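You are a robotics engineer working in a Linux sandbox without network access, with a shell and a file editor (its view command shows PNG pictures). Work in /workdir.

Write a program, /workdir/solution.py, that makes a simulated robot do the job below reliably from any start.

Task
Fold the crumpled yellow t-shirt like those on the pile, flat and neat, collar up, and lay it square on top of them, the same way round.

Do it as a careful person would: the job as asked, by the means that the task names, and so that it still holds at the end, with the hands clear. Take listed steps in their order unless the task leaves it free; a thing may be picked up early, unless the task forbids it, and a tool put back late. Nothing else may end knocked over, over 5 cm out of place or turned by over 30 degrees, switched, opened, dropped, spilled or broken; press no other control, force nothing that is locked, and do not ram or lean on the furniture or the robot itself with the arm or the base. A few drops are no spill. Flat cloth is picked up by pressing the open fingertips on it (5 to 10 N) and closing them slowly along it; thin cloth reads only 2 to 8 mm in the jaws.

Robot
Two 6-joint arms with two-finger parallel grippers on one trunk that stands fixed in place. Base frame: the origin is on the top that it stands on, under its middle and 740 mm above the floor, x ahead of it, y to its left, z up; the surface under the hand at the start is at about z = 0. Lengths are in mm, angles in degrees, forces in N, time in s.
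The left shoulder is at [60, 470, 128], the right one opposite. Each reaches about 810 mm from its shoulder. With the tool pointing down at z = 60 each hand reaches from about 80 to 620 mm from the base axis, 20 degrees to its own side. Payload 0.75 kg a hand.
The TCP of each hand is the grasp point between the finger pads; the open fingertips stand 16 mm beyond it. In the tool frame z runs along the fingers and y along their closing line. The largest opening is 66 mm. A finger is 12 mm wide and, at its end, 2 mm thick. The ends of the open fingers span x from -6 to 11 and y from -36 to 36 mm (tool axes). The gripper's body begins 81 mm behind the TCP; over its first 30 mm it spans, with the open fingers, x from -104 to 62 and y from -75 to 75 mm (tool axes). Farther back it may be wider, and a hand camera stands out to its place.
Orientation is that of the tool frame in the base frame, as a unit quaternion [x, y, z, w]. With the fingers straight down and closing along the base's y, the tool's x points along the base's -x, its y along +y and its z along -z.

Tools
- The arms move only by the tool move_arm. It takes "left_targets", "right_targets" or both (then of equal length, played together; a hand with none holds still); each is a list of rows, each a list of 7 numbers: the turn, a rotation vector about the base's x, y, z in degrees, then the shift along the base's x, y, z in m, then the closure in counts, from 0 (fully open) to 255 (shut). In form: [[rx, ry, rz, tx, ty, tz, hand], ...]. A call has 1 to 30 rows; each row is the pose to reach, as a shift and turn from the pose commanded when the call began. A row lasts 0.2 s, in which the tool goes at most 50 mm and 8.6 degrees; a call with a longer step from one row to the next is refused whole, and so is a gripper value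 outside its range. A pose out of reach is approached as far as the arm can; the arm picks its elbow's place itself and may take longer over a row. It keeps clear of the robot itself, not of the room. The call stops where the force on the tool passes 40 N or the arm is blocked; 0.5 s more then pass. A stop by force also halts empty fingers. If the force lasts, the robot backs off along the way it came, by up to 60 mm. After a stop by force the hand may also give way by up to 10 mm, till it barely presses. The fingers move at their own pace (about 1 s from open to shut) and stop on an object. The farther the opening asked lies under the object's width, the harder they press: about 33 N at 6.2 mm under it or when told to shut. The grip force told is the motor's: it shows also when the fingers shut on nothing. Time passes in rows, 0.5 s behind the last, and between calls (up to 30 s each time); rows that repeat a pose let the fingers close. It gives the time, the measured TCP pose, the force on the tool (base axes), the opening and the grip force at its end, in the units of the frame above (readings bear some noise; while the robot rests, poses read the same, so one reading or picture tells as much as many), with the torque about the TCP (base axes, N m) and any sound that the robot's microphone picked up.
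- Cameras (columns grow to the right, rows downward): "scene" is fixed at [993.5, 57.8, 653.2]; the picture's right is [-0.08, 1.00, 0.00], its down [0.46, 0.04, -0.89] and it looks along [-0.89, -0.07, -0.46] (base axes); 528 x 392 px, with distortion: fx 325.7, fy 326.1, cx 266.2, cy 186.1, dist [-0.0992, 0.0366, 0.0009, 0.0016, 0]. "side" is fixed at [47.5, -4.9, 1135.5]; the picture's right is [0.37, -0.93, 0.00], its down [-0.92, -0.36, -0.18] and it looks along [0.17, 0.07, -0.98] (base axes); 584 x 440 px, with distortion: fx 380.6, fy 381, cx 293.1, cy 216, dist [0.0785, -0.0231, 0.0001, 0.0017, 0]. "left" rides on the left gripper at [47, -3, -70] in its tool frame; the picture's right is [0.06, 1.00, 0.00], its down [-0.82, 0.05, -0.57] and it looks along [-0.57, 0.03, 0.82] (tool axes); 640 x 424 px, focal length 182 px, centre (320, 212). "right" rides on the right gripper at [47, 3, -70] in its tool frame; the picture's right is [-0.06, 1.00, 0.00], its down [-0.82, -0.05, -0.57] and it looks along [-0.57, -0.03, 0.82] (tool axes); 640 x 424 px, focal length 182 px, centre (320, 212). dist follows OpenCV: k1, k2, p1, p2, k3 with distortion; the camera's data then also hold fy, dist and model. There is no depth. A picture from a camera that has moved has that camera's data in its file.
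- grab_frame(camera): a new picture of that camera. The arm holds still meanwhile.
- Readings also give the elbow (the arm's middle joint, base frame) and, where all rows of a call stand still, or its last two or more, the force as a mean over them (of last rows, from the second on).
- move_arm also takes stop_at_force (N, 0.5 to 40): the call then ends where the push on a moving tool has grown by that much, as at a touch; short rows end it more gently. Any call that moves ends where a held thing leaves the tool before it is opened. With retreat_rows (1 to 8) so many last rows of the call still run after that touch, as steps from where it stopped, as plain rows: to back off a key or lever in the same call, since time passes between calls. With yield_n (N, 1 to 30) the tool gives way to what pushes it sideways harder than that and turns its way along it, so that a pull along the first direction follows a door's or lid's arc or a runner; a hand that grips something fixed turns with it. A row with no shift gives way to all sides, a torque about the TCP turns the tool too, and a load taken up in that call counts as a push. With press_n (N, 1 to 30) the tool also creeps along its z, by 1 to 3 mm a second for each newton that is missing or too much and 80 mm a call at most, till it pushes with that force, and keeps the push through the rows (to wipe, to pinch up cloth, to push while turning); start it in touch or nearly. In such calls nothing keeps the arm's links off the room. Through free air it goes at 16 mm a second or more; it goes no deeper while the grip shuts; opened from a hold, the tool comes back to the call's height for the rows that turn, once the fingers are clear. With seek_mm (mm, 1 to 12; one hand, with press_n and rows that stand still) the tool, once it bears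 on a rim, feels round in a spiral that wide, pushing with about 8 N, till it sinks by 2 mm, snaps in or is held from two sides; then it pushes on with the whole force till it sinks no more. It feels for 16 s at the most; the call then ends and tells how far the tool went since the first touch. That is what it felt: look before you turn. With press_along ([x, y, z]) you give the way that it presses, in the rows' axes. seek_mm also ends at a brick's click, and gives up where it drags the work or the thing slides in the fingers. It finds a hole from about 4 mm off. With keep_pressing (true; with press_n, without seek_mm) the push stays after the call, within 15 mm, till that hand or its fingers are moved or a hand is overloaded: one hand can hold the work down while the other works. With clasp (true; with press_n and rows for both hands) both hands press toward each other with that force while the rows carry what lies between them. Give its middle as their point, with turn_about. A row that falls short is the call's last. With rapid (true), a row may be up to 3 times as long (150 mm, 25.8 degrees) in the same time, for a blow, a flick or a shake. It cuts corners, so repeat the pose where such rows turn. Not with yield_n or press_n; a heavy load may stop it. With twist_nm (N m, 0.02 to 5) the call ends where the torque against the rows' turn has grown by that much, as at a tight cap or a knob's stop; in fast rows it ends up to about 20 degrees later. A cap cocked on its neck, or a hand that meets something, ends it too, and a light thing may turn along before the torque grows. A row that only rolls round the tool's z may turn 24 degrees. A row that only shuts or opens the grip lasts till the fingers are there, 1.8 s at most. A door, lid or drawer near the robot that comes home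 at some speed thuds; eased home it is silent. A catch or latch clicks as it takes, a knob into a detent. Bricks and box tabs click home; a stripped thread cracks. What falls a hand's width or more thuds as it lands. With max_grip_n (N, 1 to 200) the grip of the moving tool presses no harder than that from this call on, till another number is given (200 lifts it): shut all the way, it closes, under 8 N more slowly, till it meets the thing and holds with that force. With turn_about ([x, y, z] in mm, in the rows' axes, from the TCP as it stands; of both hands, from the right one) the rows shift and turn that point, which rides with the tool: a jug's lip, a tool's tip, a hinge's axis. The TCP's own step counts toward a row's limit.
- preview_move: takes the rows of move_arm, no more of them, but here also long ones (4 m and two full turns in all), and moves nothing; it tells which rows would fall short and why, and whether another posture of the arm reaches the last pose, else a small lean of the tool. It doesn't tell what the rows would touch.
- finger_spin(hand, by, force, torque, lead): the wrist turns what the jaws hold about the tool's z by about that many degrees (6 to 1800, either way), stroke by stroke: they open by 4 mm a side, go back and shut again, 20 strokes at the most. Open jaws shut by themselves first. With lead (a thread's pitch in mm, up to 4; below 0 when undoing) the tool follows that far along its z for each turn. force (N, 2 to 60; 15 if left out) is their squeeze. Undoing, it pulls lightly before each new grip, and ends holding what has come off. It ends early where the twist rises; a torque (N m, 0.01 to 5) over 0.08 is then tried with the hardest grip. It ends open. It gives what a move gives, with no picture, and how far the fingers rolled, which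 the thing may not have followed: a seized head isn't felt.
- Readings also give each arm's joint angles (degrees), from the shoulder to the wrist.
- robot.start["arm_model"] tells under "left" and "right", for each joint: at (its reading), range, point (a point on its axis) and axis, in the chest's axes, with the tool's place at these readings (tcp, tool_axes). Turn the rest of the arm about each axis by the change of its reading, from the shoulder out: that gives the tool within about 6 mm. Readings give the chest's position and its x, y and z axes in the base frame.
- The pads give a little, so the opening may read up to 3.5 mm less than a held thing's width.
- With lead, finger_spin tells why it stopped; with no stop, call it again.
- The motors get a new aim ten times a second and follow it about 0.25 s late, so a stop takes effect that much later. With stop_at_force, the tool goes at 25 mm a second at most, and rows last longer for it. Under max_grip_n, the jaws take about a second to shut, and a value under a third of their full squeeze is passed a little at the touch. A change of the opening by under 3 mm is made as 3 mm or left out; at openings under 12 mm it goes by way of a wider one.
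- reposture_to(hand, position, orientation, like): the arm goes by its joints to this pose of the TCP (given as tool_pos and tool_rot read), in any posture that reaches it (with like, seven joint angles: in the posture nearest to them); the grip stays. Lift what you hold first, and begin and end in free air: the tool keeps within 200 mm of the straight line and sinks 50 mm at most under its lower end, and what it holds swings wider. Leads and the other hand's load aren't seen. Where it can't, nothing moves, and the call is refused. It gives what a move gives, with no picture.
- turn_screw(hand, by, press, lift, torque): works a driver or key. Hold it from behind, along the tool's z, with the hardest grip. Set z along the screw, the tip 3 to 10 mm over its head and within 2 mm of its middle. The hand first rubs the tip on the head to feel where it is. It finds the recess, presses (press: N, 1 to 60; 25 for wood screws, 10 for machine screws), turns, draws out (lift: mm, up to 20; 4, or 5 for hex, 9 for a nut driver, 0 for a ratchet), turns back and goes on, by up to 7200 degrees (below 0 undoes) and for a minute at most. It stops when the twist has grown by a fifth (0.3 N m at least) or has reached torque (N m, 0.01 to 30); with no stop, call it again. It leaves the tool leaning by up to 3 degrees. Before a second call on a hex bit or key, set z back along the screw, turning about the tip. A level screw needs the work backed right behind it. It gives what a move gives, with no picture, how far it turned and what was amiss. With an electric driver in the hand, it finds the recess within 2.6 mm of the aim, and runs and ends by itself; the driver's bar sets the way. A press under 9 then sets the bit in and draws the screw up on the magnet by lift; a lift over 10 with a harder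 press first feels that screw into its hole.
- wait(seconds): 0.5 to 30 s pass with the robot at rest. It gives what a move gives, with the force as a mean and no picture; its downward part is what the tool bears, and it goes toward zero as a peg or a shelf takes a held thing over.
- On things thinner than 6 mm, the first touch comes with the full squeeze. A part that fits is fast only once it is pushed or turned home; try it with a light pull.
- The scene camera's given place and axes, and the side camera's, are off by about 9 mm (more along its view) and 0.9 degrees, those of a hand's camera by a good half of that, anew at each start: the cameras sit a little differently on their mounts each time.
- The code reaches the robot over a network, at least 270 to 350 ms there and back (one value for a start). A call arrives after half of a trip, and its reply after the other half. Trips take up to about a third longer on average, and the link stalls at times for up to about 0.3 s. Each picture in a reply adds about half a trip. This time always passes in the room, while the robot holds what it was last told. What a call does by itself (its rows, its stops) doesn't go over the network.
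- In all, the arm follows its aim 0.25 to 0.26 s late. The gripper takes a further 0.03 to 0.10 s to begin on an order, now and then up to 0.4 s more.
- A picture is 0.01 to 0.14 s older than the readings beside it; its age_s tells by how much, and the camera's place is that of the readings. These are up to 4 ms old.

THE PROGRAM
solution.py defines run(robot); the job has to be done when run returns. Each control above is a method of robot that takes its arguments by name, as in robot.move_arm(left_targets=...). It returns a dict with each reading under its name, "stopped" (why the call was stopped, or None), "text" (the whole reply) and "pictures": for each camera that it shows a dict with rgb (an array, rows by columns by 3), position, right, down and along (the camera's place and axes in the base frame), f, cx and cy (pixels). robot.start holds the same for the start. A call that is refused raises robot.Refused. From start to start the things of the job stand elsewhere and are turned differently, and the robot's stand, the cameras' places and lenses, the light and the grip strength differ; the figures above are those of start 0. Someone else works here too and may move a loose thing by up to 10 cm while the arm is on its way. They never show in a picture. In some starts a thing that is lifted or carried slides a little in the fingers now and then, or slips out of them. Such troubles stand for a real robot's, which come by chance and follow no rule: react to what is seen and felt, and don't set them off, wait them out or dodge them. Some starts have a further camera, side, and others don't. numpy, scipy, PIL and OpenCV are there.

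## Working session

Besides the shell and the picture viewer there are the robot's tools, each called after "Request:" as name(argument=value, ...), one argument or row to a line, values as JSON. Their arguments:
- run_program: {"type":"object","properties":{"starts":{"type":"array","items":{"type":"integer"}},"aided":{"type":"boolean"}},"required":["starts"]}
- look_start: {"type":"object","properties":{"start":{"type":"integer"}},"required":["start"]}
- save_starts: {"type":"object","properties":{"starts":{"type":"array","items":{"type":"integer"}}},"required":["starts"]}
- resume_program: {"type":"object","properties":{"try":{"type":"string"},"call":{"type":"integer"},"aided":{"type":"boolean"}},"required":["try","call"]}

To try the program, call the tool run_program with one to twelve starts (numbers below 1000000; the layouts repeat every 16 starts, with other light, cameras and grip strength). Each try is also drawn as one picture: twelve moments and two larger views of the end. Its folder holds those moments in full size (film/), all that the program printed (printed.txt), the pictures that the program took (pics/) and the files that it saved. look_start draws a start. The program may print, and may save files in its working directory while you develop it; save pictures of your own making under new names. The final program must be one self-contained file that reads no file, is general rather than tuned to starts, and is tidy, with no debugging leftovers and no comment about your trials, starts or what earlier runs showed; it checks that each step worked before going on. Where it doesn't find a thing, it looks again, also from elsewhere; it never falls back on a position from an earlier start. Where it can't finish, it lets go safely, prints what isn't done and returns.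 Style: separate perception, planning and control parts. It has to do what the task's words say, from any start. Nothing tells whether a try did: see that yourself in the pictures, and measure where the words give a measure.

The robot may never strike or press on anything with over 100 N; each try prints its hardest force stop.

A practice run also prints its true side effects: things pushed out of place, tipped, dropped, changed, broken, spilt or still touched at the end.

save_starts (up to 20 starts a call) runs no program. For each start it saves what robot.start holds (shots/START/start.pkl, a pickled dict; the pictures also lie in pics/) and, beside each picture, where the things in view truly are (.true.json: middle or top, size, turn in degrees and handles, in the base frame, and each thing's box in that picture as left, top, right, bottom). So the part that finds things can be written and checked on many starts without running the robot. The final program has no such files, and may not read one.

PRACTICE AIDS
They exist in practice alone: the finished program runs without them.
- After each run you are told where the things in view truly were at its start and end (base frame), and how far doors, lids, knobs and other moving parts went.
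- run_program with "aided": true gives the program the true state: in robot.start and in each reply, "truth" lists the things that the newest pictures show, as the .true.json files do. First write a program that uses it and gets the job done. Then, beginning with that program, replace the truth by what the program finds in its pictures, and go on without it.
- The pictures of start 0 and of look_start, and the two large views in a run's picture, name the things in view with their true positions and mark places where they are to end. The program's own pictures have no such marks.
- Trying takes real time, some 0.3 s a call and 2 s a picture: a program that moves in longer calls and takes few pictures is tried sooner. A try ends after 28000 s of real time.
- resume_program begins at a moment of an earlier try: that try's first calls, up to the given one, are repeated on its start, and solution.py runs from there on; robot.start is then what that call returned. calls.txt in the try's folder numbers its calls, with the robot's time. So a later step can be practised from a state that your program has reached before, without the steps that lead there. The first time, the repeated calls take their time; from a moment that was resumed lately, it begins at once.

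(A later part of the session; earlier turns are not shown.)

View /workdir/view/a.png

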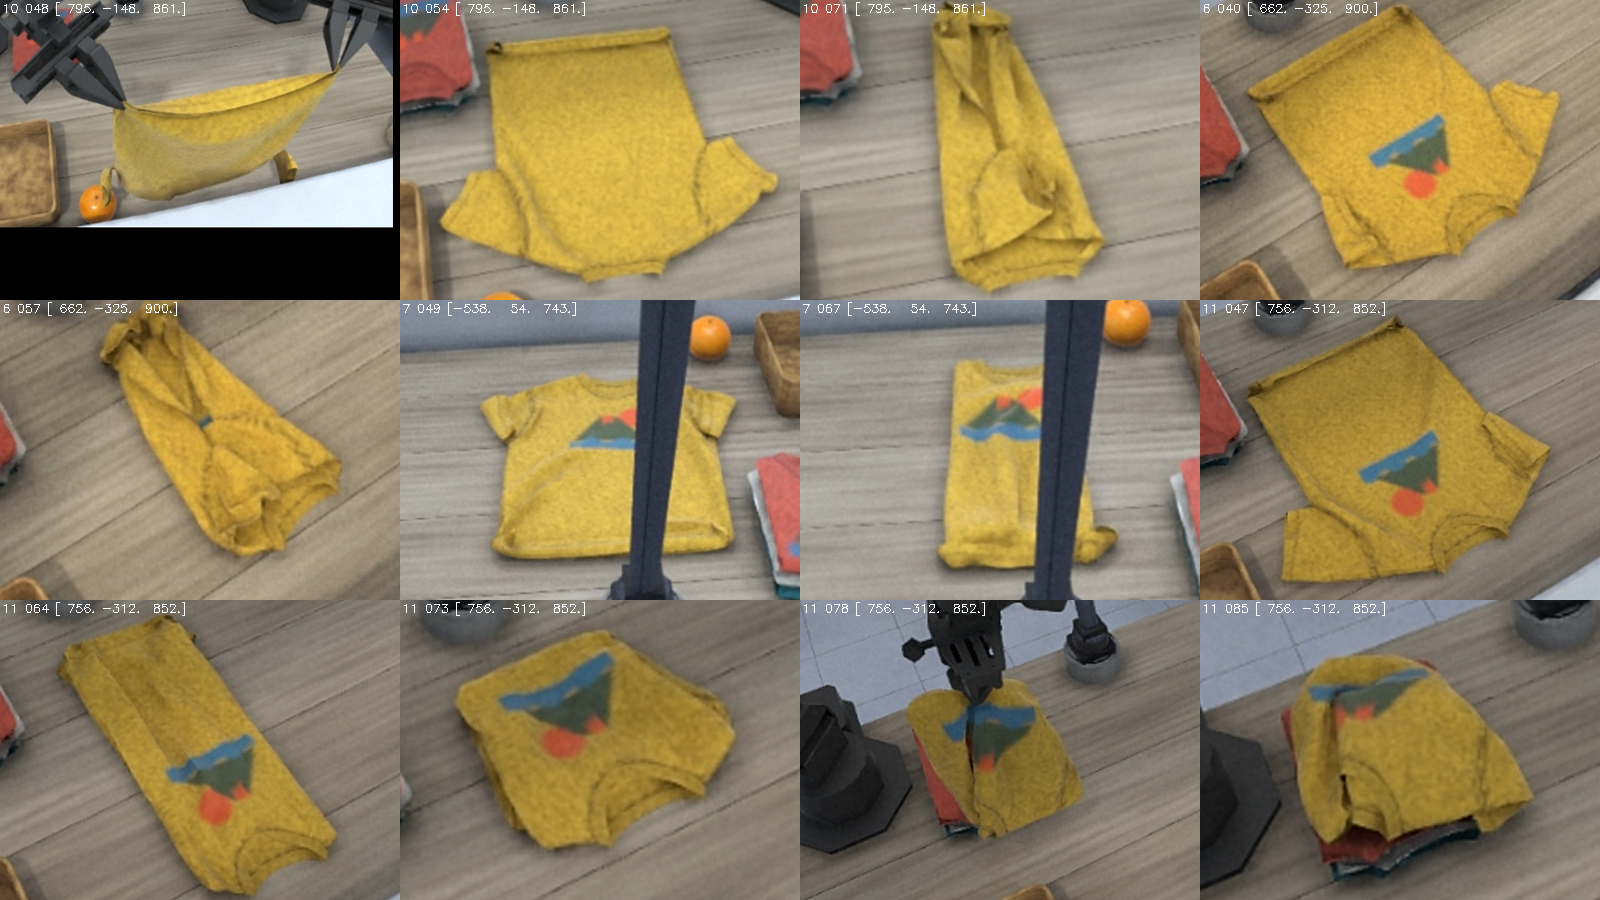

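```bash
cd /workdir; ls; ls src dev runs | head -150; wc -l src/*.py dev/*.py
```

```text
dev
mock
pics
runs
shots
solution.py
src
start0
view
dev:
__pycache__
build.py
cloth.py
col.py
ctl.py
exp.py
exp1.py
geo.py
jit.py
lib.py
mock.py
mont.py
oct.py
sc.py
seq.py
sheet.py
tab.py
tcal.py
tmask.py
wrap.py
zoom.py

runs:
004_start1
005_start12
005_start14
005_start3
005_start7
006_start0
006_start1
006_start10
006_start11
006_start2
006_start3
006_start4
006_start5
006_start6
006_start7
006_start8
006_start9
007_start0
007_start1
007_start10
007_start11
007_start2
007_start3
007_start4
007_start5
007_start6
007_start7
007_start8
007_start9

src:
a_head.py
b_see.py
c_arm.py
e_ctl.py
    32 src/a_head.py
   171 src/b_see.py
    94 src/c_arm.py
   128 src/e_ctl.py
     3 dev/build.py
   228 dev/cloth.py
    14 dev/col.py
    69 dev/ctl.py
    59 dev/exp.py
   181 dev/exp1.py
    23 dev/geo.py
    99 dev/jit.py
   425 dev/lib.py
   154 dev/mock.py
    15 dev/mont.py
     8 dev/oct.py
    10 dev/sc.py
    11 dev/seq.py
    13 dev/sheet.py
    11 dev/tab.py
    18 dev/tcal.py
    15 dev/tmask.py
    36 dev/wrap.py
    16 dev/zoom.py
  1833 total
```

```bash
cd /workdir; cat src/a_head.py src/b_see.py
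```

```text
import cv2
import numpy as np
from scipy import ndimage
from scipy.optimize import least_squares
from scipy.spatial import cKDTree
from scipy.spatial.transform import Rotation

# Lengths are in mm and angles in degrees, in the robot's base frame.
LEFT, RIGHT = "left", "right"
HANDS = (LEFT, RIGHT)


class Setback(Exception):
    """A step did not go as planned; the job has to look again."""


def unit(degrees):
    return np.array([np.cos(np.radians(degrees)), np.sin(np.radians(degrees))])


def heading(vector):
    return float(np.degrees(np.arctan2(vector[1], vector[0])))


def wrap(degrees, period=360):
    return (degrees + period / 2) % period - period / 2


def length(vectors):
    return np.linalg.norm(vectors, axis=-1)




# ======================================================================================
# Perception: the table as seen from above
# ======================================================================================

CELL = 2.0
GRID_ORIGIN, GRID_SHAPE = np.array([-100.0, -620.0]), (380, 650)
GRID = GRID_ORIGIN + CELL * np.stack(np.indices(GRID_SHAPE), axis=-1)
BASE_PLATES, PLATE_RADIUS = np.array([[60.0, 470], [60.0, -470]]), 103.0


def disc(radius):
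    cells = int(round(radius / CELL))
    return (np.hypot(*np.ogrid[-cells:cells + 1, -cells:cells + 1]) <= cells + 0.3).astype(np.uint8)


def grown(mask, radius):
    return cv2.dilate(mask.astype(np.uint8), disc(radius)) > 0


def shrunk(mask, radius):
    return cv2.erode(mask.astype(np.uint8), disc(radius)) > 0


def largest(mask):
    labels, count = ndimage.label(mask)
    return labels == 1 + np.argmax(np.bincount(labels.ravel(), minlength=2)[1:])


def filled(polygon):
    """Mask of the cells inside a polygon."""
    mask = np.zeros(GRID_SHAPE, np.uint8)
    cells = (np.asarray(polygon)[:, :2] - GRID_ORIGIN) / CELL
    cv2.fillPoly(mask, [np.round(16 * cells[:, ::-1]).astype(np.int32)], 1, shift=4)
    return mask > 0


def hull(points):
    return cv2.convexHull(np.asarray(points, np.float32))[:, 0].astype(float)


def sample(image, points):
    """Values of a top view at points of the table."""
    cells = (np.asarray(points)[..., :2] - GRID_ORIGIN) / CELL
    return ndimage.map_coordinates(image, np.moveaxis(cells, -1, 0), output=float, order=1, mode="nearest")


def outline(mask):
    """Evenly spaced points round a mask, counter-clockwise."""
    contours, _ = cv2.findContours(mask.astype(np.uint8), cv2.RETR_EXTERNAL, cv2.CHAIN_APPROX_NONE)
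    points = GRID_ORIGIN + CELL * max(contours, key=len)[:, 0, ::-1]
    return resampled(ndimage.gaussian_filter1d(points, 1.0, axis=0, mode="wrap"), CELL)


def resampled(polygon, spacing):
    closed = np.r_[polygon, polygon[:1]]
    along = np.r_[0, np.cumsum(length(np.diff(closed, axis=0)))]
    places = np.arange(0, along[-1], spacing)
    return np.c_[np.interp(places, along, closed[:, 0]), np.interp(places, along, closed[:, 1])]


class Camera:
    """A fixed camera, with a correction (turn, shift) of its stated mounting."""

    def __init__(self, picture):
        self.data = picture
        self.correction = np.zeros(6)

    def position(self):
        return np.asarray(self.data["position"]) + self.correction[3:]

    def project(self, points, correction=None):
        data = self.data
        correction = self.correction if correction is None else correction
        axes = Rotation.from_rotvec(correction[:3], degrees=True).apply([data["right"], data["down"], data["along"]])
        seen = (points - np.asarray(data["position"]) - correction[3:]) @ axes.T
        x, y = np.moveaxis(seen[..., :2] / np.maximum(seen[..., 2:], 1.0), -1, 0)
        k1, k2, p1, p2, k3 = data.get("dist", np.zeros(5))
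        r2 = np.minimum(x * x + y * y, 1.5)
        gain = 1 + r2 * (k1 + r2 * (k2 + r2 * k3))
        return np.stack([data["cx"] + data["f"] * (x * gain + 2 * p1 * x * y + p2 * (r2 + 2 * x * x)),
                         data["cy"] + data.get("fy", data["f"]) * (y * gain + p1 * (r2 + 2 * y * y) + 2 * p2 * x * y)],
                        axis=-1)

    def top_view(self, rgb, height):
        """The picture laid out on a level plane; black where the camera does not look."""
        pixels = self.project(np.dstack([GRID, np.full(GRID_SHAPE, height)])).astype(np.float32)
        return cv2.remap(rgb, pixels[..., 0], pixels[..., 1], cv2.INTER_LINEAR).astype(np.float32)

    def calibrate(self, rgb):
        """Corrects the mounting until the arms' octagonal base plates appear where they are."""
        for reach, step in ((40, 2.0), (5, 0.5)):
            brightness = self.top_view(rgb, 4.0).mean(axis=2)
            shifts = [plate_shift(brightness, centre, reach, step) for centre in BASE_PLATES]
            marks = np.array([[*centre + (50, -50 * np.sign(centre[1])), 4.0] for centre in BASE_PLATES])
            found = [index for index, shift in enumerate(shifts) if shift is not None]
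            if not found:
                return
            pixels = self.project(np.array([marks[index] + (*shifts[index], 0) for index in found]))
            self.correction = least_squares(
                lambda trial: np.r_[3 * (self.project(marks[found], trial) - pixels).ravel(),
                                    trial / (0.55, 0.55, 0.55, 5, 5, 9)], self.correction).x


def plate_shift(brightness, centre, reach, step):
    """How far from its place a dark base plate appears, or None if too little of it shows."""
    sides = np.array([unit(-np.sign(centre[1]) * angle) for angle in (0, 45, 90, 135)])
    normals = np.repeat(sides, 12, axis=0)
    offsets = np.tile(np.linspace(-33, 33, 12), len(sides))[:, None]
    edge = centre + PLATE_RADIUS * normals + offsets * (normals[:, ::-1] * (1, -1))
    span = np.arange(-reach, reach + step, step)
    shifts = np.stack(np.meshgrid(span, span), axis=-1).reshape(-1, 1, 2)
    outer, inner = (sample(brightness, edge + shifts + gap * normals) for gap in (2.5, -2.5))
    contrast = np.clip((outer - inner) / (outer + inner + 1), -0.1, 0.6) * (inner > 12)
    best = np.argmax(contrast.sum(axis=1))
    clear_sides = (contrast[best].reshape(len(sides), -1) > 0.1).sum(axis=1) >= 4
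    return shifts[best, 0] if clear_sides.sum() >= 2 else None


class TopView:
    """Colours of a top view, measured against the table's so that the light does not matter."""

    def __init__(self, camera, rgb, height):
        self.rgb = camera.top_view(rgb, height)
        self.seen = shrunk(self.rgb.sum(axis=2) > 0, 4)
        logs = np.log(cv2.GaussianBlur(self.rgb, (0, 0), 0.7) + 4)
        features = np.dstack([logs[..., 0] - logs[..., 1], logs[..., 2] - logs[..., 1], logs[..., 1]])
        table = self.seen & filled([(180, -140), (610, -140), (610, 520), (180, 520)])
        table &= features[..., 1] > np.percentile(features[table][:, 1], 75) - 0.3
        red, blue, light = np.moveaxis(features - np.median(features[table], axis=0), -1, 0)
        self.light = light
        seed = self.seen & (blue < -0.5) & (red < -0.26 * blue) & (red > -0.15)
        self.yellow = self.seen & grown(shrunk(seed, 2), 6) & (blue < -0.33) & (red < 0.06 - 0.3 * blue)
        self.red = self.seen & (red > 0.3) & (red > -0.7 * blue)
        self.blue = self.seen & (red < -0.22) & (blue > 0.05) & (light > -0.5)
        self.green = self.seen & (red < -0.08) & (blue < 0.02) & (light < -0.25)
        self.dark = self.seen & (light < -0.4) & (blue > 0.0) & (red < 0.1) & ~self.blue

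    def shirt(self):
        """Mask of the yellow shirt with its print, or None."""
        yellow = self.yellow & largest(grown(self.yellow, 10))
        if yellow.sum() * CELL ** 2 < 3000:
            return None
        printed = grown(shrunk(self.red | self.blue | self.green, 2), 10) & filled(hull(GRID[yellow]))
        return largest(ndimage.binary_fill_holes(shrunk(grown(yellow | printed, 2), 2)))


class Corner:
    """A tip of the cloth's outline: its place, the way into the cloth, and its blunt share of a disc."""

    def __init__(self, place, inward, share=0.25):
        self.place, self.inward, self.share = np.asarray(place, float), inward, share

    def inset(self, depth):
        return self.place + depth * unit(self.inward)


def corner_at(mask, place, radius=32):
    near = GRID[mask]
    near = near[length(near - place) < radius]
    return Corner(place, heading(near.mean(axis=0) - place), len(near) * CELL ** 2 / (np.pi * radius ** 2))


def find_corners(mask, bluntest=0.41):
    """The outline's tips, sharpest first."""
    kernel = disc(32).astype(np.float32)
    border = outline(mask)
    share = sample(cv2.filter2D(mask.astype(np.float32), -1, kernel / kernel.sum()), border)
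    tips = np.nonzero((share == ndimage.minimum_filter1d(share, 31, mode="wrap")) & (share < bluntest))[0]
    return [corner_at(mask, border[index]) for index in tips[np.argsort(share[tips])]]
```

```bash
cd /workdir; cat src/c_arm.py src/e_ctl.py
```

```text
# ======================================================================================
# Arm geometry: what the hands can reach
# ======================================================================================

SHOULDER = {LEFT: np.array([60.0, 470, 128]), RIGHT: np.array([60.0, -470, 128])}
UPPER_ARM, FOREARM, WRIST_TO_TCP, TIP = 306.0, 300.0, 200.0, 16.0
WRIST_REACH = 586.0
OPEN = 66.0
TILTS = np.arange(0.0, 96.0)
# Balls (x, y, z, radius) that cover a gripper, in its tool frame.
HAND_BALLS = np.array([[0, 0, -12, 22], [0, 0, -55, 36], [0, 42, -100, 38], [0, -42, -100, 38],
                       [-68, 0, -95, 40], [30, 0, -95, 36], [0, 0, -150, 42], [0, 0, -200, 45.0]])


def tool_rotation(yaw, tilt):
    """Fingers down, closing across the heading yaw, their tips swung forward by tilt."""
    return Rotation.from_euler("ZY", [yaw, 180 - tilt], degrees=True)


def bearing(hand, point):
    """Heading from a hand's shoulder to a point."""
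    return heading(np.asarray(point)[:2] - SHOULDER[hand][:2])


def arm_posture(hand, point, yaw, tilts):
    """For each tilt: whether the arm can hold the pose, its elbow and its wrist."""
    tilts = np.radians(np.atleast_1d(tilts))
    fingers = np.c_[np.outer(np.sin(tilts), unit(yaw)), -np.cos(tilts)]
    wrist = np.asarray(point, float) - WRIST_TO_TCP * fingers - SHOULDER[hand]
    span, out = length(wrist), length(wrist[:, :2])
    lean = np.arctan2(out, wrist[:, 2]) - np.arccos(
        np.clip((UPPER_ARM ** 2 + span ** 2 - FOREARM ** 2) / (2 * UPPER_ARM * span), -1, 1))
    ahead = wrist[:, :2] / out[:, None]
    elbow = UPPER_ARM * np.c_[ahead * np.sin(lean)[:, None], np.cos(lean)]
    forearm = (wrist - elbow) / FOREARM
    under = np.c_[ahead * forearm[:, 2:], -(ahead * forearm[:, :2]).sum(1)]
    good = ((span <= WRIST_REACH) & (out > 90) & (lean < np.radians(78))
            & ((fingers * forearm).sum(1) > np.cos(np.radians(118))) & ((fingers * under).sum(1) > 0.08))
    return good, elbow + SHOULDER[hand], wrist + SHOULDER[hand]


def least_tilt(hand, point, yaw, wanted=0.0):
    """The tilt nearest to the wanted one at which a hand reaches a point, or None."""
    good = TILTS[arm_posture(hand, point, yaw, TILTS)[0]]
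    if not len(good):
        return None
    return float(np.clip(wanted, good[0], good[-1]))


def arm_balls(hand, pose):
    """Balls that cover a hand and its forearm at a pose (x, y, z, yaw, tilt)."""
    _, elbow, wrist = arm_posture(hand, pose[:3], pose[3], pose[4])
    gripper = pose[:3] + tool_rotation(*pose[3:5]).apply(HAND_BALLS[:, :3])
    forearm = np.linspace(elbow[0], wrist[0], 7)[:-1]
    return np.r_[gripper, forearm], np.r_[HAND_BALLS[:, 3], [38] * 6]


def clearance(poses):
    """Least gap between the arms, and between them and the camera post at the origin."""
    balls = [arm_balls(hand, np.asarray(pose, float)) for hand, pose in poses.items()]
    gaps = [(length(centres[:, :2]) - radii).min() - 18 for centres, radii in balls]
    if len(balls) == 2:
        (first, first_radii), (second, second_radii) = balls
        gaps.append((length(first[:, None] - second) - first_radii[:, None] - second_radii).min())
    return min(gaps)


def tip_offset(yaw, tilt):
    """From the TCP to the lowest edge of the fingertips."""
    return np.r_[unit(yaw) * (TIP * unit(tilt)[1] - 2.5 * unit(tilt)[0]),
                 -TIP * unit(tilt)[0] - 11 * unit(tilt)[1]]




def exact_pose(hand, tip, yaw, wanted_tilt=0.0):
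    """TCP pose (x, y, z, yaw, tilt) for a fingertip place, tilted as reach demands; or None."""
    tilt = wanted_tilt
    for _ in range(3):
        tilt = least_tilt(hand, tip - tip_offset(yaw, tilt), yaw, wanted_tilt)
        if tilt is None:
            return None
    return np.r_[tip - tip_offset(yaw, tilt), yaw, tilt]


def tool_pose(hand, state):
    """TCP pose for a fingertip state; the hand turns outward where it could not reach otherwise."""
    tip, yaw, tilt = state[:3], state[3], state[4]
    ahead = bearing(hand, tip)
    for turned in np.linspace(yaw, ahead, 2 + int(abs(yaw - ahead) / 3)):
        pose = exact_pose(hand, tip, turned, tilt)
        if pose is not None and (pose[4] <= max(tilt, 44 + 0.3 * tip[2]) or turned == ahead):
            return pose
    raise Setback(f"the {hand} hand cannot reach {np.round(tip)}")
# ======================================================================================
# Control
# ======================================================================================

ROW_SHIFT, ROW_TURN, MAX_ROWS = 47.0, 8.2, 30
PARK = {LEFT: (300, 540, 220), RIGHT: (300, -540, 220)}


class Goal:
    """A waypoint of one hand's fingertips; what is left out stays as it is."""

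    def __init__(self, tip=None, yaw=None, tilt=None, opening=None, rows=1):
        self.values = [*(tip if tip is not None else [None] * 3), yaw, tilt, opening]
        self.rows = rows

    def after(self, state):
        return np.array([old if new is None else new for old, new in zip(state, self.values)], float)


def plan_rows(states, paths, pace=1.0):
    """Rows of (state, pose) for each hand that play the paths together, waypoint by waypoint."""
    rows = {hand: [] for hand in paths}
    now = {hand: states[hand] for hand in paths}
    for index in range(max(map(len, paths.values()))):
        goals = {hand: path[index] if index < len(path) else Goal() for hand, path in paths.items()}
        ends = {hand: goals[hand].after(now[hand]) for hand in paths}
        shares = np.linspace(0, 1, 13)
        cost = np.zeros(12)
        for hand in paths:
            steps = np.diff([tool_pose(hand, now[hand] + s * (ends[hand] - now[hand])) for s in shares], axis=0)
            cost = np.max([cost, length(steps[:, :3]) / ROW_SHIFT, length(steps[:, 3:]) / ROW_TURN], axis=0)
        cost = np.r_[0, np.cumsum(cost / pace + 1e-6)]
        count = max(int(np.ceil(cost[-1] - 1e-3)), *(goal.rows for goal in goals.values()))
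        for share in np.interp(np.arange(1, count + 1) / count * cost[-1], cost, shares):
            for hand in paths:
                state = now[hand] + share * (ends[hand] - now[hand])
                rows[hand].append((state, tool_pose(hand, state)))
        now = ends
    return rows


class Hands:
    """Moves the two hands along fingertip paths and keeps track of what they were told."""

    def __init__(self, robot):
        self.robot = robot
        self.reply = robot.start
        self.state, self.position, self.rotation = {}, {}, {}
        for hand in HANDS:
            shut = self.reply[f"{hand}_finger_force"] > 5
            self.adopt_reading(hand, 0.0 if shut else min(OPEN, self.width(hand)))

    def width(self, hand):
        return self.reply[f"{hand}_gripper_width"]

    def holds(self, hand):
        return self.state[hand][5] == 0 and self.width(hand) > 0.7

    def lag(self, hand):
        """How far the hand stands off its command."""
        return np.array(self.reply[f"{hand}_tool_pos"]) - self.position[hand]

    def tip(self, hand):
        """Measured place of the fingertips."""
        return self.state[hand][:3] + self.lag(hand)

    def adopt_reading(self, hand, opening):
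        self.position[hand] = np.array(self.reply[f"{hand}_tool_pos"], float)
        self.rotation[hand] = Rotation.from_quat(self.reply[f"{hand}_tool_rot"])
        axes = self.rotation[hand].as_matrix()
        ahead = bearing(hand, self.position[hand])
        yaw = ahead + wrap(heading(axes[:2, 1]) - 90 - ahead)
        tilt = max(0.0, heading([-axes[2, 2], axes[:2, 2] @ unit(yaw)]))
        self.state[hand] = np.r_[self.position[hand] + tip_offset(yaw, tilt), yaw, tilt, opening]

    def move(self, paths, pace=1.0):
        """Plays the paths; raises Setback if a hand is stopped or falls short."""
        rows = plan_rows(self.state, paths, pace)
        limit = 3 if pace > 1 else 1
        steps = self.split_long_steps(rows, limit)
        for first in range(0, len(steps), MAX_ROWS):
            self.play(steps[first:first + MAX_ROWS], rapid=pace > 1)

    def split_long_steps(self, rows, limit):
        """Steps of {hand: (state, position, rotation)}, none longer than a row may be."""
        last = {hand: (self.state[hand], self.position[hand], self.rotation[hand]) for hand in rows}
        steps = []
        for row in zip(*rows.values()):
            goal = {hand: (state, pose[:3], tool_rotation(*pose[3:])) for hand, (state, pose) in zip(rows, row)}
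            turns = {hand: (goal[hand][2] * last[hand][2].inv()).as_rotvec() for hand in rows}
            parts = int(np.ceil(max(1e-3, *(max(length(goal[hand][1] - last[hand][1]) / 49.5,
                                                np.degrees(length(turns[hand])) / 8.5) for hand in rows)) / limit))
            for share in np.arange(1, parts + 1) / parts:
                steps.append({hand: (goal[hand][0], last[hand][1] + share * (goal[hand][1] - last[hand][1]),
                                     Rotation.from_rotvec(share * turns[hand]) * last[hand][2]) for hand in rows})
            last = goal
        return steps

    def play(self, steps, rapid):
        arguments = {"rapid": True} if rapid else {}
        for hand in steps[0]:
            arguments[f"{hand}_targets"] = [
                [*(rotation * self.rotation[hand].inv()).as_rotvec(degrees=True),
                 *(position - self.position[hand]) / 1000, float(np.clip(255 * (1 - state[5] / OPEN), 0, 255))]
                for state, position, rotation in (step[hand] for step in steps)]
        try:
            self.reply = self.robot.move_arm(**arguments)
        except self.robot.Refused as refusal:
            raise Setback(f"a move was refused: {refusal}")
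        for hand, (state, position, rotation) in steps[-1].items():
            self.state[hand], self.position[hand], self.rotation[hand] = state, position, rotation
        astray = [hand for hand in steps[0] if length(self.lag(hand)) > 40]
        if self.reply["stopped"] or astray:
            for hand in steps[0]:
                self.adopt_reading(hand, self.state[hand][5])
            raise Setback(self.reply["stopped"] or f"the {astray[0]} hand fell short")

    def park(self, hands=HANDS):
        """Opens the hands, raises them and takes them out of the cameras' way."""
        paths = {}
        for hand in hands:
            x, y, z, yaw = self.state[hand][:4]
            back = 0.12 * (SHOULDER[hand][:2] - (x, y)) * (length(SHOULDER[hand][:2] - (x, y)) > 500)
            paths[hand] = [Goal((x + back[0], y + back[1], max(z, 170))),
                           Goal(PARK[hand], 0, 0, OPEN)]
        self.move(paths, pace=1.6)
```

```bash
cd /workdir; cat dev/exp1.py dev/wrap.py
```

```text
import sys; sys.path.insert(0, '/workdir/dev')
from lib import *
from wrap import *
SIDE = {LEFT: 1, RIGHT: -1}
HEM = 290
V = START % 12
WIDTH = [45, 34, 56][V % 3]; ROWS = [1, 2][V // 3 % 2]; SHAKE = V % 2; TUCK = V % 4 == 3; SHOULDERS = V in (5,)

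def grip_options(hand, point, axis, strict=1.0, period=180, z=0):
    out = []
    ahead = bearing(hand, point)
    for yaw in ahead + np.arange(-100, 101, 5):
      for tilt in (0, 30):
        poses = [exact_pose(hand, np.r_[point, z+dz], yaw, tilt) for dz in (0, 70)]
        if all(p is not None and p[4] <= lim and clearance({hand: p}) > 15 for p, lim in zip(poses, (42+z*0.2, 55+z*0.2))):
            out.append((strict * abs(wrap(yaw - axis, period)) + 0.5 * (poses[0][4]+poses[1][4]) + 0.25 * abs(yaw - ahead), (yaw, tilt), poses))
    return sorted(out, key=lambda o: o[0])
def choose(spec, **k):
    opts = {h: grip_options(h, p, a, **k) for h, (p, a) in spec.items()}
    if not all(opts.values()): raise Setback('no grip')
    if len(spec) == 1: return {h: o[0][1] for h, o in opts.items()}
    for _, i, j in sorted(((a[0]+b[0], i, j) for i, a in enumerate(opts[LEFT]) for j, b in enumerate(opts[RIGHT])))[:1500]:
        if all(clearance({LEFT: a, RIGHT: b}) > 20 for a, b in zip(opts[LEFT][i][2], opts[RIGHT][j][2])): return {LEFT: opts[LEFT][i][1], RIGHT: opts[RIGHT][j][1]}
    raise Setback('hands collide')

class Job:
    def __init__(s, robot):
        s.robot = robot; s.hands = Hands(robot); s.camera = None
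    def look(s, name, z=4.0):
        p = s.robot.grab_frame(camera='side')['pictures']['side']
        if s.camera is None: s.camera = Camera(p); s.camera.calibrate(p['rgb'])
        s.view = TopView(s.camera, p['rgb'], z); s.mask = s.view.shirt(); s.corners = find_corners(s.mask); s.P = GRID[s.mask]
        draw(s.robot, s.view.rgb, name, [], [c.place for c in s.corners]); log('LOOK', name, 'area', s.mask.sum()*4//100)
    def pinch(s, spec, width=None, strict=1.0, floor=0, rise=35, above=90):
        width = width or WIDTH; yaws = choose(spec, strict=strict)
        paths = {}
        for h, (p, a) in spec.items():
            st = s.hands.state[h]
            paths[h] = [Goal((*st[:2], max(st[2], above))), Goal((*p, above), *yaws[h], width), Goal((*p, floor+30))]
        s.hands.move(paths, pace=2)
        s.hands.move({h: [Goal((*p, floor-1.5), rows=2), Goal(), Goal(opening=0, rows=ROWS), Goal((*p, floor+rise))] for h, (p, a) in spec.items()})
        for h, (p, a) in spec.items(): log('PINCH', h, p, 'dev', round(wrap(yaws[h][0]-a, 180)), 'tilt', yaws[h][1], 'width', width, 'rows', ROWS, 'held', s.hands.width(h))
        if not all(s.hands.holds(h) for h in spec): raise Setback('empty')
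    def release(s, hands=HANDS, width=40):
        s.hands.move({h: [Goal(opening=width), Goal(s.hands.state[h][:3]+(0, 0, 60))] for h in hands})
    def hang_and_lay(s, corner):
        s.pinch({LEFT: (corner.inset(12), corner.inward)})
        p = s.hands.state[LEFT][:2]; top = np.array([370, -10, 570]); yaw = bearing(LEFT, top)
        path = [Goal((*(0.6*p+0.4*top[:2]), 280), bearing(LEFT, p)), Goal(top, yaw)]
        s.hands.move({LEFT: path}, pace=1.6)
        if SHAKE: s.hands.move({LEFT: [Goal(top+d) for d in [(0, 0, -80), (0, 0, 0), (0, 0, -80), (0, 0, 0), (-80, 0, 0), (0, 0, 0), (-80, 0, 0), (0, 0, 0)]]}, pace=3)
        s.robot.grab_frame(camera='scene')
        s.hands.move({LEFT: [Goal((370, -20, 530)), Goal((350, 250, 290), -45), Goal((335, 450, 80), -45), Goal((330, 500, 25))]}, pace=1.2)
        if not s.hands.holds(LEFT): raise Setback('lost')
    def drape(s, sep, yc, x0, x1, drop, extra=6):
        H = s.hands; top = drop+60
        at = lambda h, x, z, d=sep+extra: (x, yc+SIDE[h]*d/2, z)
        mid = (H.state[LEFT][:2]+H.state[RIGHT][:2])/2; xm = (mid[0]+x0)/2
        yaw = {h: 0.8*bearing(h, at(h, 350, 0)) for h in HANDS}
        H.move({h: [Goal(at(h, xm, 0.65*top, sep-10), yaw[h]), Goal(at(h, x0, top))] for h in HANDS}, pace=1.4)
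        log('  stretch', sep+extra, 'lag', H.lag(LEFT), H.lag(RIGHT))
        if not all(H.holds(h) for h in HANDS): raise Setback('lost')
        if SHAKE: H.move({h: [Goal(at(h, x0+dx, top+dz, sep-10)) for dx, dz in [(-70, 0), (0, 0), (-70, 0), (0, 0)]] + [Goal(at(h, x0, top), rows=2)] for h in HANDS}, pace=3)
        s.robot.grab_frame(camera='scene')
        f = lambda t: x0+t*(x1-x0)
        H.move({h: [Goal(at(h, x0, drop+25)), Goal(at(h, f(0.88), 40)), Goal(at(h, x1, 14))] for h in HANDS})
        if not all(H.holds(h) for h in HANDS): raise Setback('lost')
    def sep(s): return length(s.hands.state[LEFT][:2]-s.hands.state[RIGHT][:2])
    def find_hem(s):
        best = None; m = s.mask.astype(np.float32)
        for a in s.corners:
            for b in s.corners:
                d = length(a.place-b.place)
                if not 0.78*HEM < d < 1.15*HEM: continue
                eu = (a.place-b.place)/d; ev = np.array([eu[1], -eu[0]]); o = (a.place+b.place)/2
                g = lambda us, vs: o+np.array([u*eu+v*ev for u in us for v in vs])
                inside = sample(m, g(np.linspace(-d/2+25, d/2-25, 12), np.linspace(25, 170, 8))).mean()
                out = sample(m, np.r_[g(np.linspace(-d/2, d/2, 16), [-32]), g([-d/2-25, d/2+25], np.linspace(0, 130, 8))]).mean()
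                sc = inside-out
                if best is None or sc > best[0]: best = (sc, a, b)
        if best: log('  hem', round(best[0], 2), best[1].place, best[2].place, length(best[1].place-best[2].place).round())
        return best[1:] if best and best[0] > 0.88 else None
    def unfold(s):
        H = s.hands; state = 'heap'; s.look('heap'); swaps = 0; used = None
        for step in range(9):
            if s.robot.t > 95: return False
            try:
                hem = s.find_hem() if state != 'line' and s.mask.sum()*4 > 80000 else None
                if hem:
                    a, b = sorted(hem, key=lambda c: -c.place[1]); log('ACT hem')
                    held = [h for h in HANDS if H.state[h][5] == 0]
                    if held: s.release(held)
                    s.pinch({LEFT: (a.inset(16), a.inward), RIGHT: (b.inset(16), b.inward)}, strict=0.5)
                    s.drape(s.sep(), 25, 580, 150, 410, extra=0); s.release(); H.park(); s.look('hem'); s.robot.grab_frame(camera='scene')
                    return True
                if state == 'line':
                    hold = H.tip(LEFT)[:2]; far = max(s.corners, key=lambda c: length(c.place-hold)); L = length(far.place-hold); log('  line length', L.round())
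                    if L > 425:
                        log('ACT both'); s.pinch({RIGHT: (far.inset(14), far.inward)})
                        s.drape(s.sep(), 110, 550, 210, 320); state = 'draped'; swaps = 0; s.look('draped')
                    else:
                        log('ACT rehang'); s.release([LEFT]); s.hang_and_lay(far); s.look('line')
                elif state == 'draped' and swaps < 2:
                    A, B = H.tip(LEFT)[:2], H.tip(RIGHT)[:2]
                    cands = [(length(c.place-(B if h == LEFT else A)), h, c) for c in s.corners for h in HANDS if c.place[0] > A[0]+130]
                    if not cands: raise Setback('no apex')
                    d, h, c = max(cands, key=lambda t: t[0]); log('ACT apex', h, d.round(), c.place)
                    s.release([h]); s.pinch({h: (c.inset(14), c.inward)})
                    s.drape(s.sep(), 110, 550, 210, 320); swaps += 1; s.look('apex')
                else:
                    if state == 'draped': s.release(); H.park([RIGHT]); 
                    ok = [c for c in s.corners if grip_options(LEFT, c.inset(12), c.inward)]
                    c = ok[(V // 6) if state == 'heap' and step == 0 and len(ok) > 1 else 0]; log('ACT hang', c.place, round(c.share, 2))
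                    s.hang_and_lay(c); state = 'line'; s.look('line')
            except Setback as e:
                log('SETBACK', e)
                for h in HANDS:
                    st = H.state[h]
                    if st[2] > 150 and H.holds(h): H.move({h: [Goal((350, 150 if h == LEFT else -50, st[2])), Goal((350, 300 if h == LEFT else -50, 120), bearing(h, (350, 100)))]}, pace=1.5)
                s.release(); H.park(); state = 'heap'; s.look('setback')
        return False
    def frame(s):
        t = s.robot.truth['own_corners']; a, b = sorted([np.array(t[0][:2]), np.array(t[1][:2])], key=lambda p: -p[1])
        s.W = length(a-b)/2; s.eu = (a-b)/2/s.W; s.ev = np.array([s.eu[1], -s.eu[0]]); s.o = (a+b)/2
        for _ in range(3):
            uv = np.c_[(s.P-s.o)@s.eu, (s.P-s.o)@s.ev]; vs = np.arange(50, 200, 10.)
            e = np.array([[uv[abs(uv[:, 1]-v) < 3, 0].min(), uv[abs(uv[:, 1]-v) < 3, 0].max()] for v in vs]); k, b = np.polyfit(vs, e.mean(1), 1)
            s.o = s.o+b*s.eu+np.percentile(uv[abs(uv[:, 0]) < 90, 1], 1)*s.ev-3*s.ev; s.ev = unit(heading(s.ev+k*s.eu)); s.eu = np.array([-s.ev[1], s.ev[0]]); s.W = np.median(e[:, 1]-e[:, 0])/2
        s.uv = np.c_[(s.P-s.o)@s.eu, (s.P-s.o)@s.ev]; s.L = s.uv[abs(s.uv[:, 0]) < 90, 1].max(); s.ax = heading(s.ev)
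        log('FRAME', s.o, 'W', round(2*s.W), 'L', round(s.L), 'axis', round(s.ax), 'u', s.uv[:, 0].min().round(), s.uv[:, 0].max().round())
    def at(s, u, v): return s.o+u*s.eu+v*s.ev
    def top_v(s, u): return s.uv[abs(s.uv[:, 0]-u) < 4, 1].max()
    def arc(s, spec, land=8, n=6):
        paths = {}; ends = choose({h: (q, s.hands.state[h][3]) for h, (p, q) in spec.items()}, strict=1, period=360)
        for h, (p, q) in spec.items():
            r = length(q-p)/2; y0 = s.hands.state[h][3:5]
            paths[h] = [Goal((*(p+(q-p)*(1-np.cos(a))/2), land+0.7*r*np.sin(a)**1.2), *(y0+(ends[h]-y0)*min(1, a/2.2))) for a in np.linspace(0, np.pi-1e-6, n+1)[1:]]
        s.hands.move(paths); s.release(list(spec))
    def fold(s):
        H = s.hands; s.frame()
        if SHOULDERS:
            log('ACT shoulders'); s.pinch({h: (s.at(SIDE[h]*115, s.top_v(SIDE[h]*115)-14), s.ax-SIDE[h]*40) for h in HANDS})
            s.drape(s.sep(), 25, 160, 535, 380, extra=0); s.release(); H.park(); s.look('shoulders'); s.frame()
        F = 88
        for side in (1, -1):
            far, near = (LEFT, RIGHT) if side > 0 else (RIGHT, LEFT)
            if TUCK:
                log('ACT tuck', side); pts = {near: s.at(side*F, 16), far: s.at(side*F, s.top_v(side*F)-16)}
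                s.pinch({h: (p, s.ax) for h, p in pts.items()}, width=40, strict=2, rise=15)
                mid = choose({h: (p-side*s.eu*170, H.state[h][3]) for h, p in pts.items()}, period=360, z=120); y0 = {h: H.state[h][3:5] for h in HANDS}
                H.move({h: [Goal((*(p-side*s.eu*du), z), *(y0[h]+(mid[h]-y0[h])*min(1, z/150))) for du, z in [(30, 85), (95, 150), (170, 175), (170, 175), (150, 150), (25, 30), (-4, 8)]] for h, p in pts.items()})
                s.release()
            else:
                log('ACT side', side); k = np.argmax(side*s.uv[:, 0]); tipu, tipv = abs(s.uv[k, 0]), s.uv[k, 1]
                uv = {near: (s.W-10, 16), far: (tipu-20, tipv-12)}
                s.pinch({h: (s.at(side*u, v), s.ax) for h, (u, v) in uv.items()}, width=40, strict=2, rise=10)
                s.arc({h: (s.at(side*u, v), s.at(side*(2*F-u), v)) for h, (u, v) in uv.items()})
            H.park(); s.look('side')
        s.robot.grab_frame(camera='scene')
        uv = np.c_[(s.P-s.o)@s.eu, (s.P-s.o)@s.ev]; lo, hi = np.percentile(uv[:, 0], [2, 98]); uc = (lo+hi)/2; v0, v1 = np.percentile(uv[:, 1], [0.5, 99.5]); log('STRIP', lo, hi, v0, v1)
        if TUCK:
            vm = (v0+v1)/2; pts = {h: s.at(uc+SIDE[h]*78, vm) for h in HANDS}
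            s.pinch({h: (p, s.ax+90) for h, p in pts.items()}, width=40, strict=2, floor=2)
            H.move({h: [Goal((*(p+s.ev*dv), z)) for dv, z in [(0, 120), (40, 235), (20, 205), (-165, 40), (-190, 14)]] for h, p in pts.items()}); s.release()
        else:
            s.pinch({h: (s.at(uc+SIDE[h]*72, v0+14), s.ax-SIDE[h]*70) for h in HANDS}, width=40, strict=2, floor=2, rise=10)
            s.arc({h: (s.at(uc+SIDE[h]*72, v0+14), s.at(uc+SIDE[h]*72, v1-20)) for h in HANDS}, land=22, n=8)
        H.park(); s.look('half', 12); s.robot.grab_frame(camera='scene')
        uv = np.c_[(s.P-s.o)@s.eu, (s.P-s.o)@s.ev]; v0 = np.percentile(uv[:, 1], 1); log('PACKET', np.percentile(uv, [1, 99], axis=0))
        p = s.at(uc, v0+14); s.pinch({RIGHT: (p, s.ax+90)}, width=66, strict=3, floor=3)
        yaw = H.state[RIGHT][3]
        H.move({RIGHT: [Goal((*(p+s.ev*60), 130)), Goal((*(p+s.ev*120), 250)), Goal((280, -150, 320), 90), Goal((255, -251, 310))]}); s.robot.grab_frame(camera='scene')
        H.move({RIGHT: [Goal((255, -251, 280)), Goal((70, -251, 105)), Goal((38, -251, 74))]}); s.release([RIGHT], 55)
        H.move({RIGHT: [Goal((100, -251, 220)), Goal((250, -400, 220), 20)]}, pace=1.5); H.park(); s.look('pile', 75); s.robot.grab_frame(camera='scene')
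def run(robot):
    job = Job(Logged(robot)); log('VARIANT', WIDTH, ROWS, 'shake', SHAKE, 'tuck', TUCK, 'shoulders', SHOULDERS)
    try:
        job.hands.park()
        if os.environ.get('FLAT'): job.look('flat'); job.fold()
        elif job.unfold(): job.fold()
    except Setback as e: log('END', e); job.look('end')
"""Logging wrapper for development runs."""
import os, time, builtins, numpy as np, cv2
np.set_printoptions(precision=0, suppress=True, linewidth=220)
LOG = open('log.txt', 'w', buffering=1)
START = int(''.join(c for c in os.getcwd().split('start')[-1].split('_')[0] if c.isdigit()))
def log(*a): builtins.print(*a, file=LOG)
class Logged:
    def __init__(s, robot):
        s.robot = robot; s.start = robot.start; s.Refused = robot.Refused; s.n = 0; s.t = 0; s.truth = None; s.things = []; s.note(robot.start)
    def note(s, r):
        s.t = r.get('t', s.t); s.cpu = time.process_time()
        for t in r.get('truth', []):
            if 'yellow' in t['name']: s.truth = t
        s.things = r.get('truth', s.things)
    def move_arm(s, **kw):
        t = time.time(); cpu = time.process_time()-s.cpu; r = s.robot.move_arm(**kw); s.n += 1; s.note(r)
        log('  #%d t=%.1f real=%.0f cpu=%.1f' % (s.n, s.t, time.time()-t, cpu), *[f"| {h[0]} {np.array(r[h+'_tool_pos'])} F{np.array(r[h+'_wrist_force'])} w{r[h+'_gripper_width']}" for h in ('left', 'right') if h+'_targets' in kw], r['stopped'] or '')
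        return r
    def grab_frame(s, camera):
        r = s.robot.grab_frame(camera=camera); s.n += 1; s.note(r)
        if s.truth and camera == 'side': log('  #%d pic' % s.n, np.array(s.truth['own_corners']).round().astype(int).tolist(), s.truth['neck'], s.truth['lies_open'], s.truth['top_z'])
        return r
    def __getattr__(s, k):
        def f(**kw):
            r = getattr(s.robot, k)(**kw); s.n += 1; s.note(r); return r
        return f
def px(p): return np.round((np.array((380, 650))-1-(np.asarray(p, float)[..., :2]-(-100., -620.))/2)[..., ::-1]).astype(np.int32)
def draw(robot, rgb, name, lines=(), dots=()):
    im = np.ascontiguousarray(rgb[::-1, ::-1].astype(np.uint8))
    for l, c in zip(lines, [(255, 0, 255), (0, 255, 255), (0, 255, 0), (255, 255, 255)]*3): cv2.polylines(im, [px(l)], True, c, 1)
    for d in dots: cv2.circle(im, tuple(map(int, px(d))), 4, (0, 255, 0), 1)
    t = robot.truth
    if t:
        for k, q in zip(['H1', 'H2', 'S1', 'S2', 'N'], t['own_corners']+[t['neck']]):
            u = tuple(map(int, px(q))); cv2.circle(im, u, 2, (255, 0, 0), -1); cv2.putText(im, k, u, 0, .4, (0, 0, 255), 1)
    cv2.imwrite(f'v{robot.n:03d}_{name}.png', im[..., ::-1])
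```

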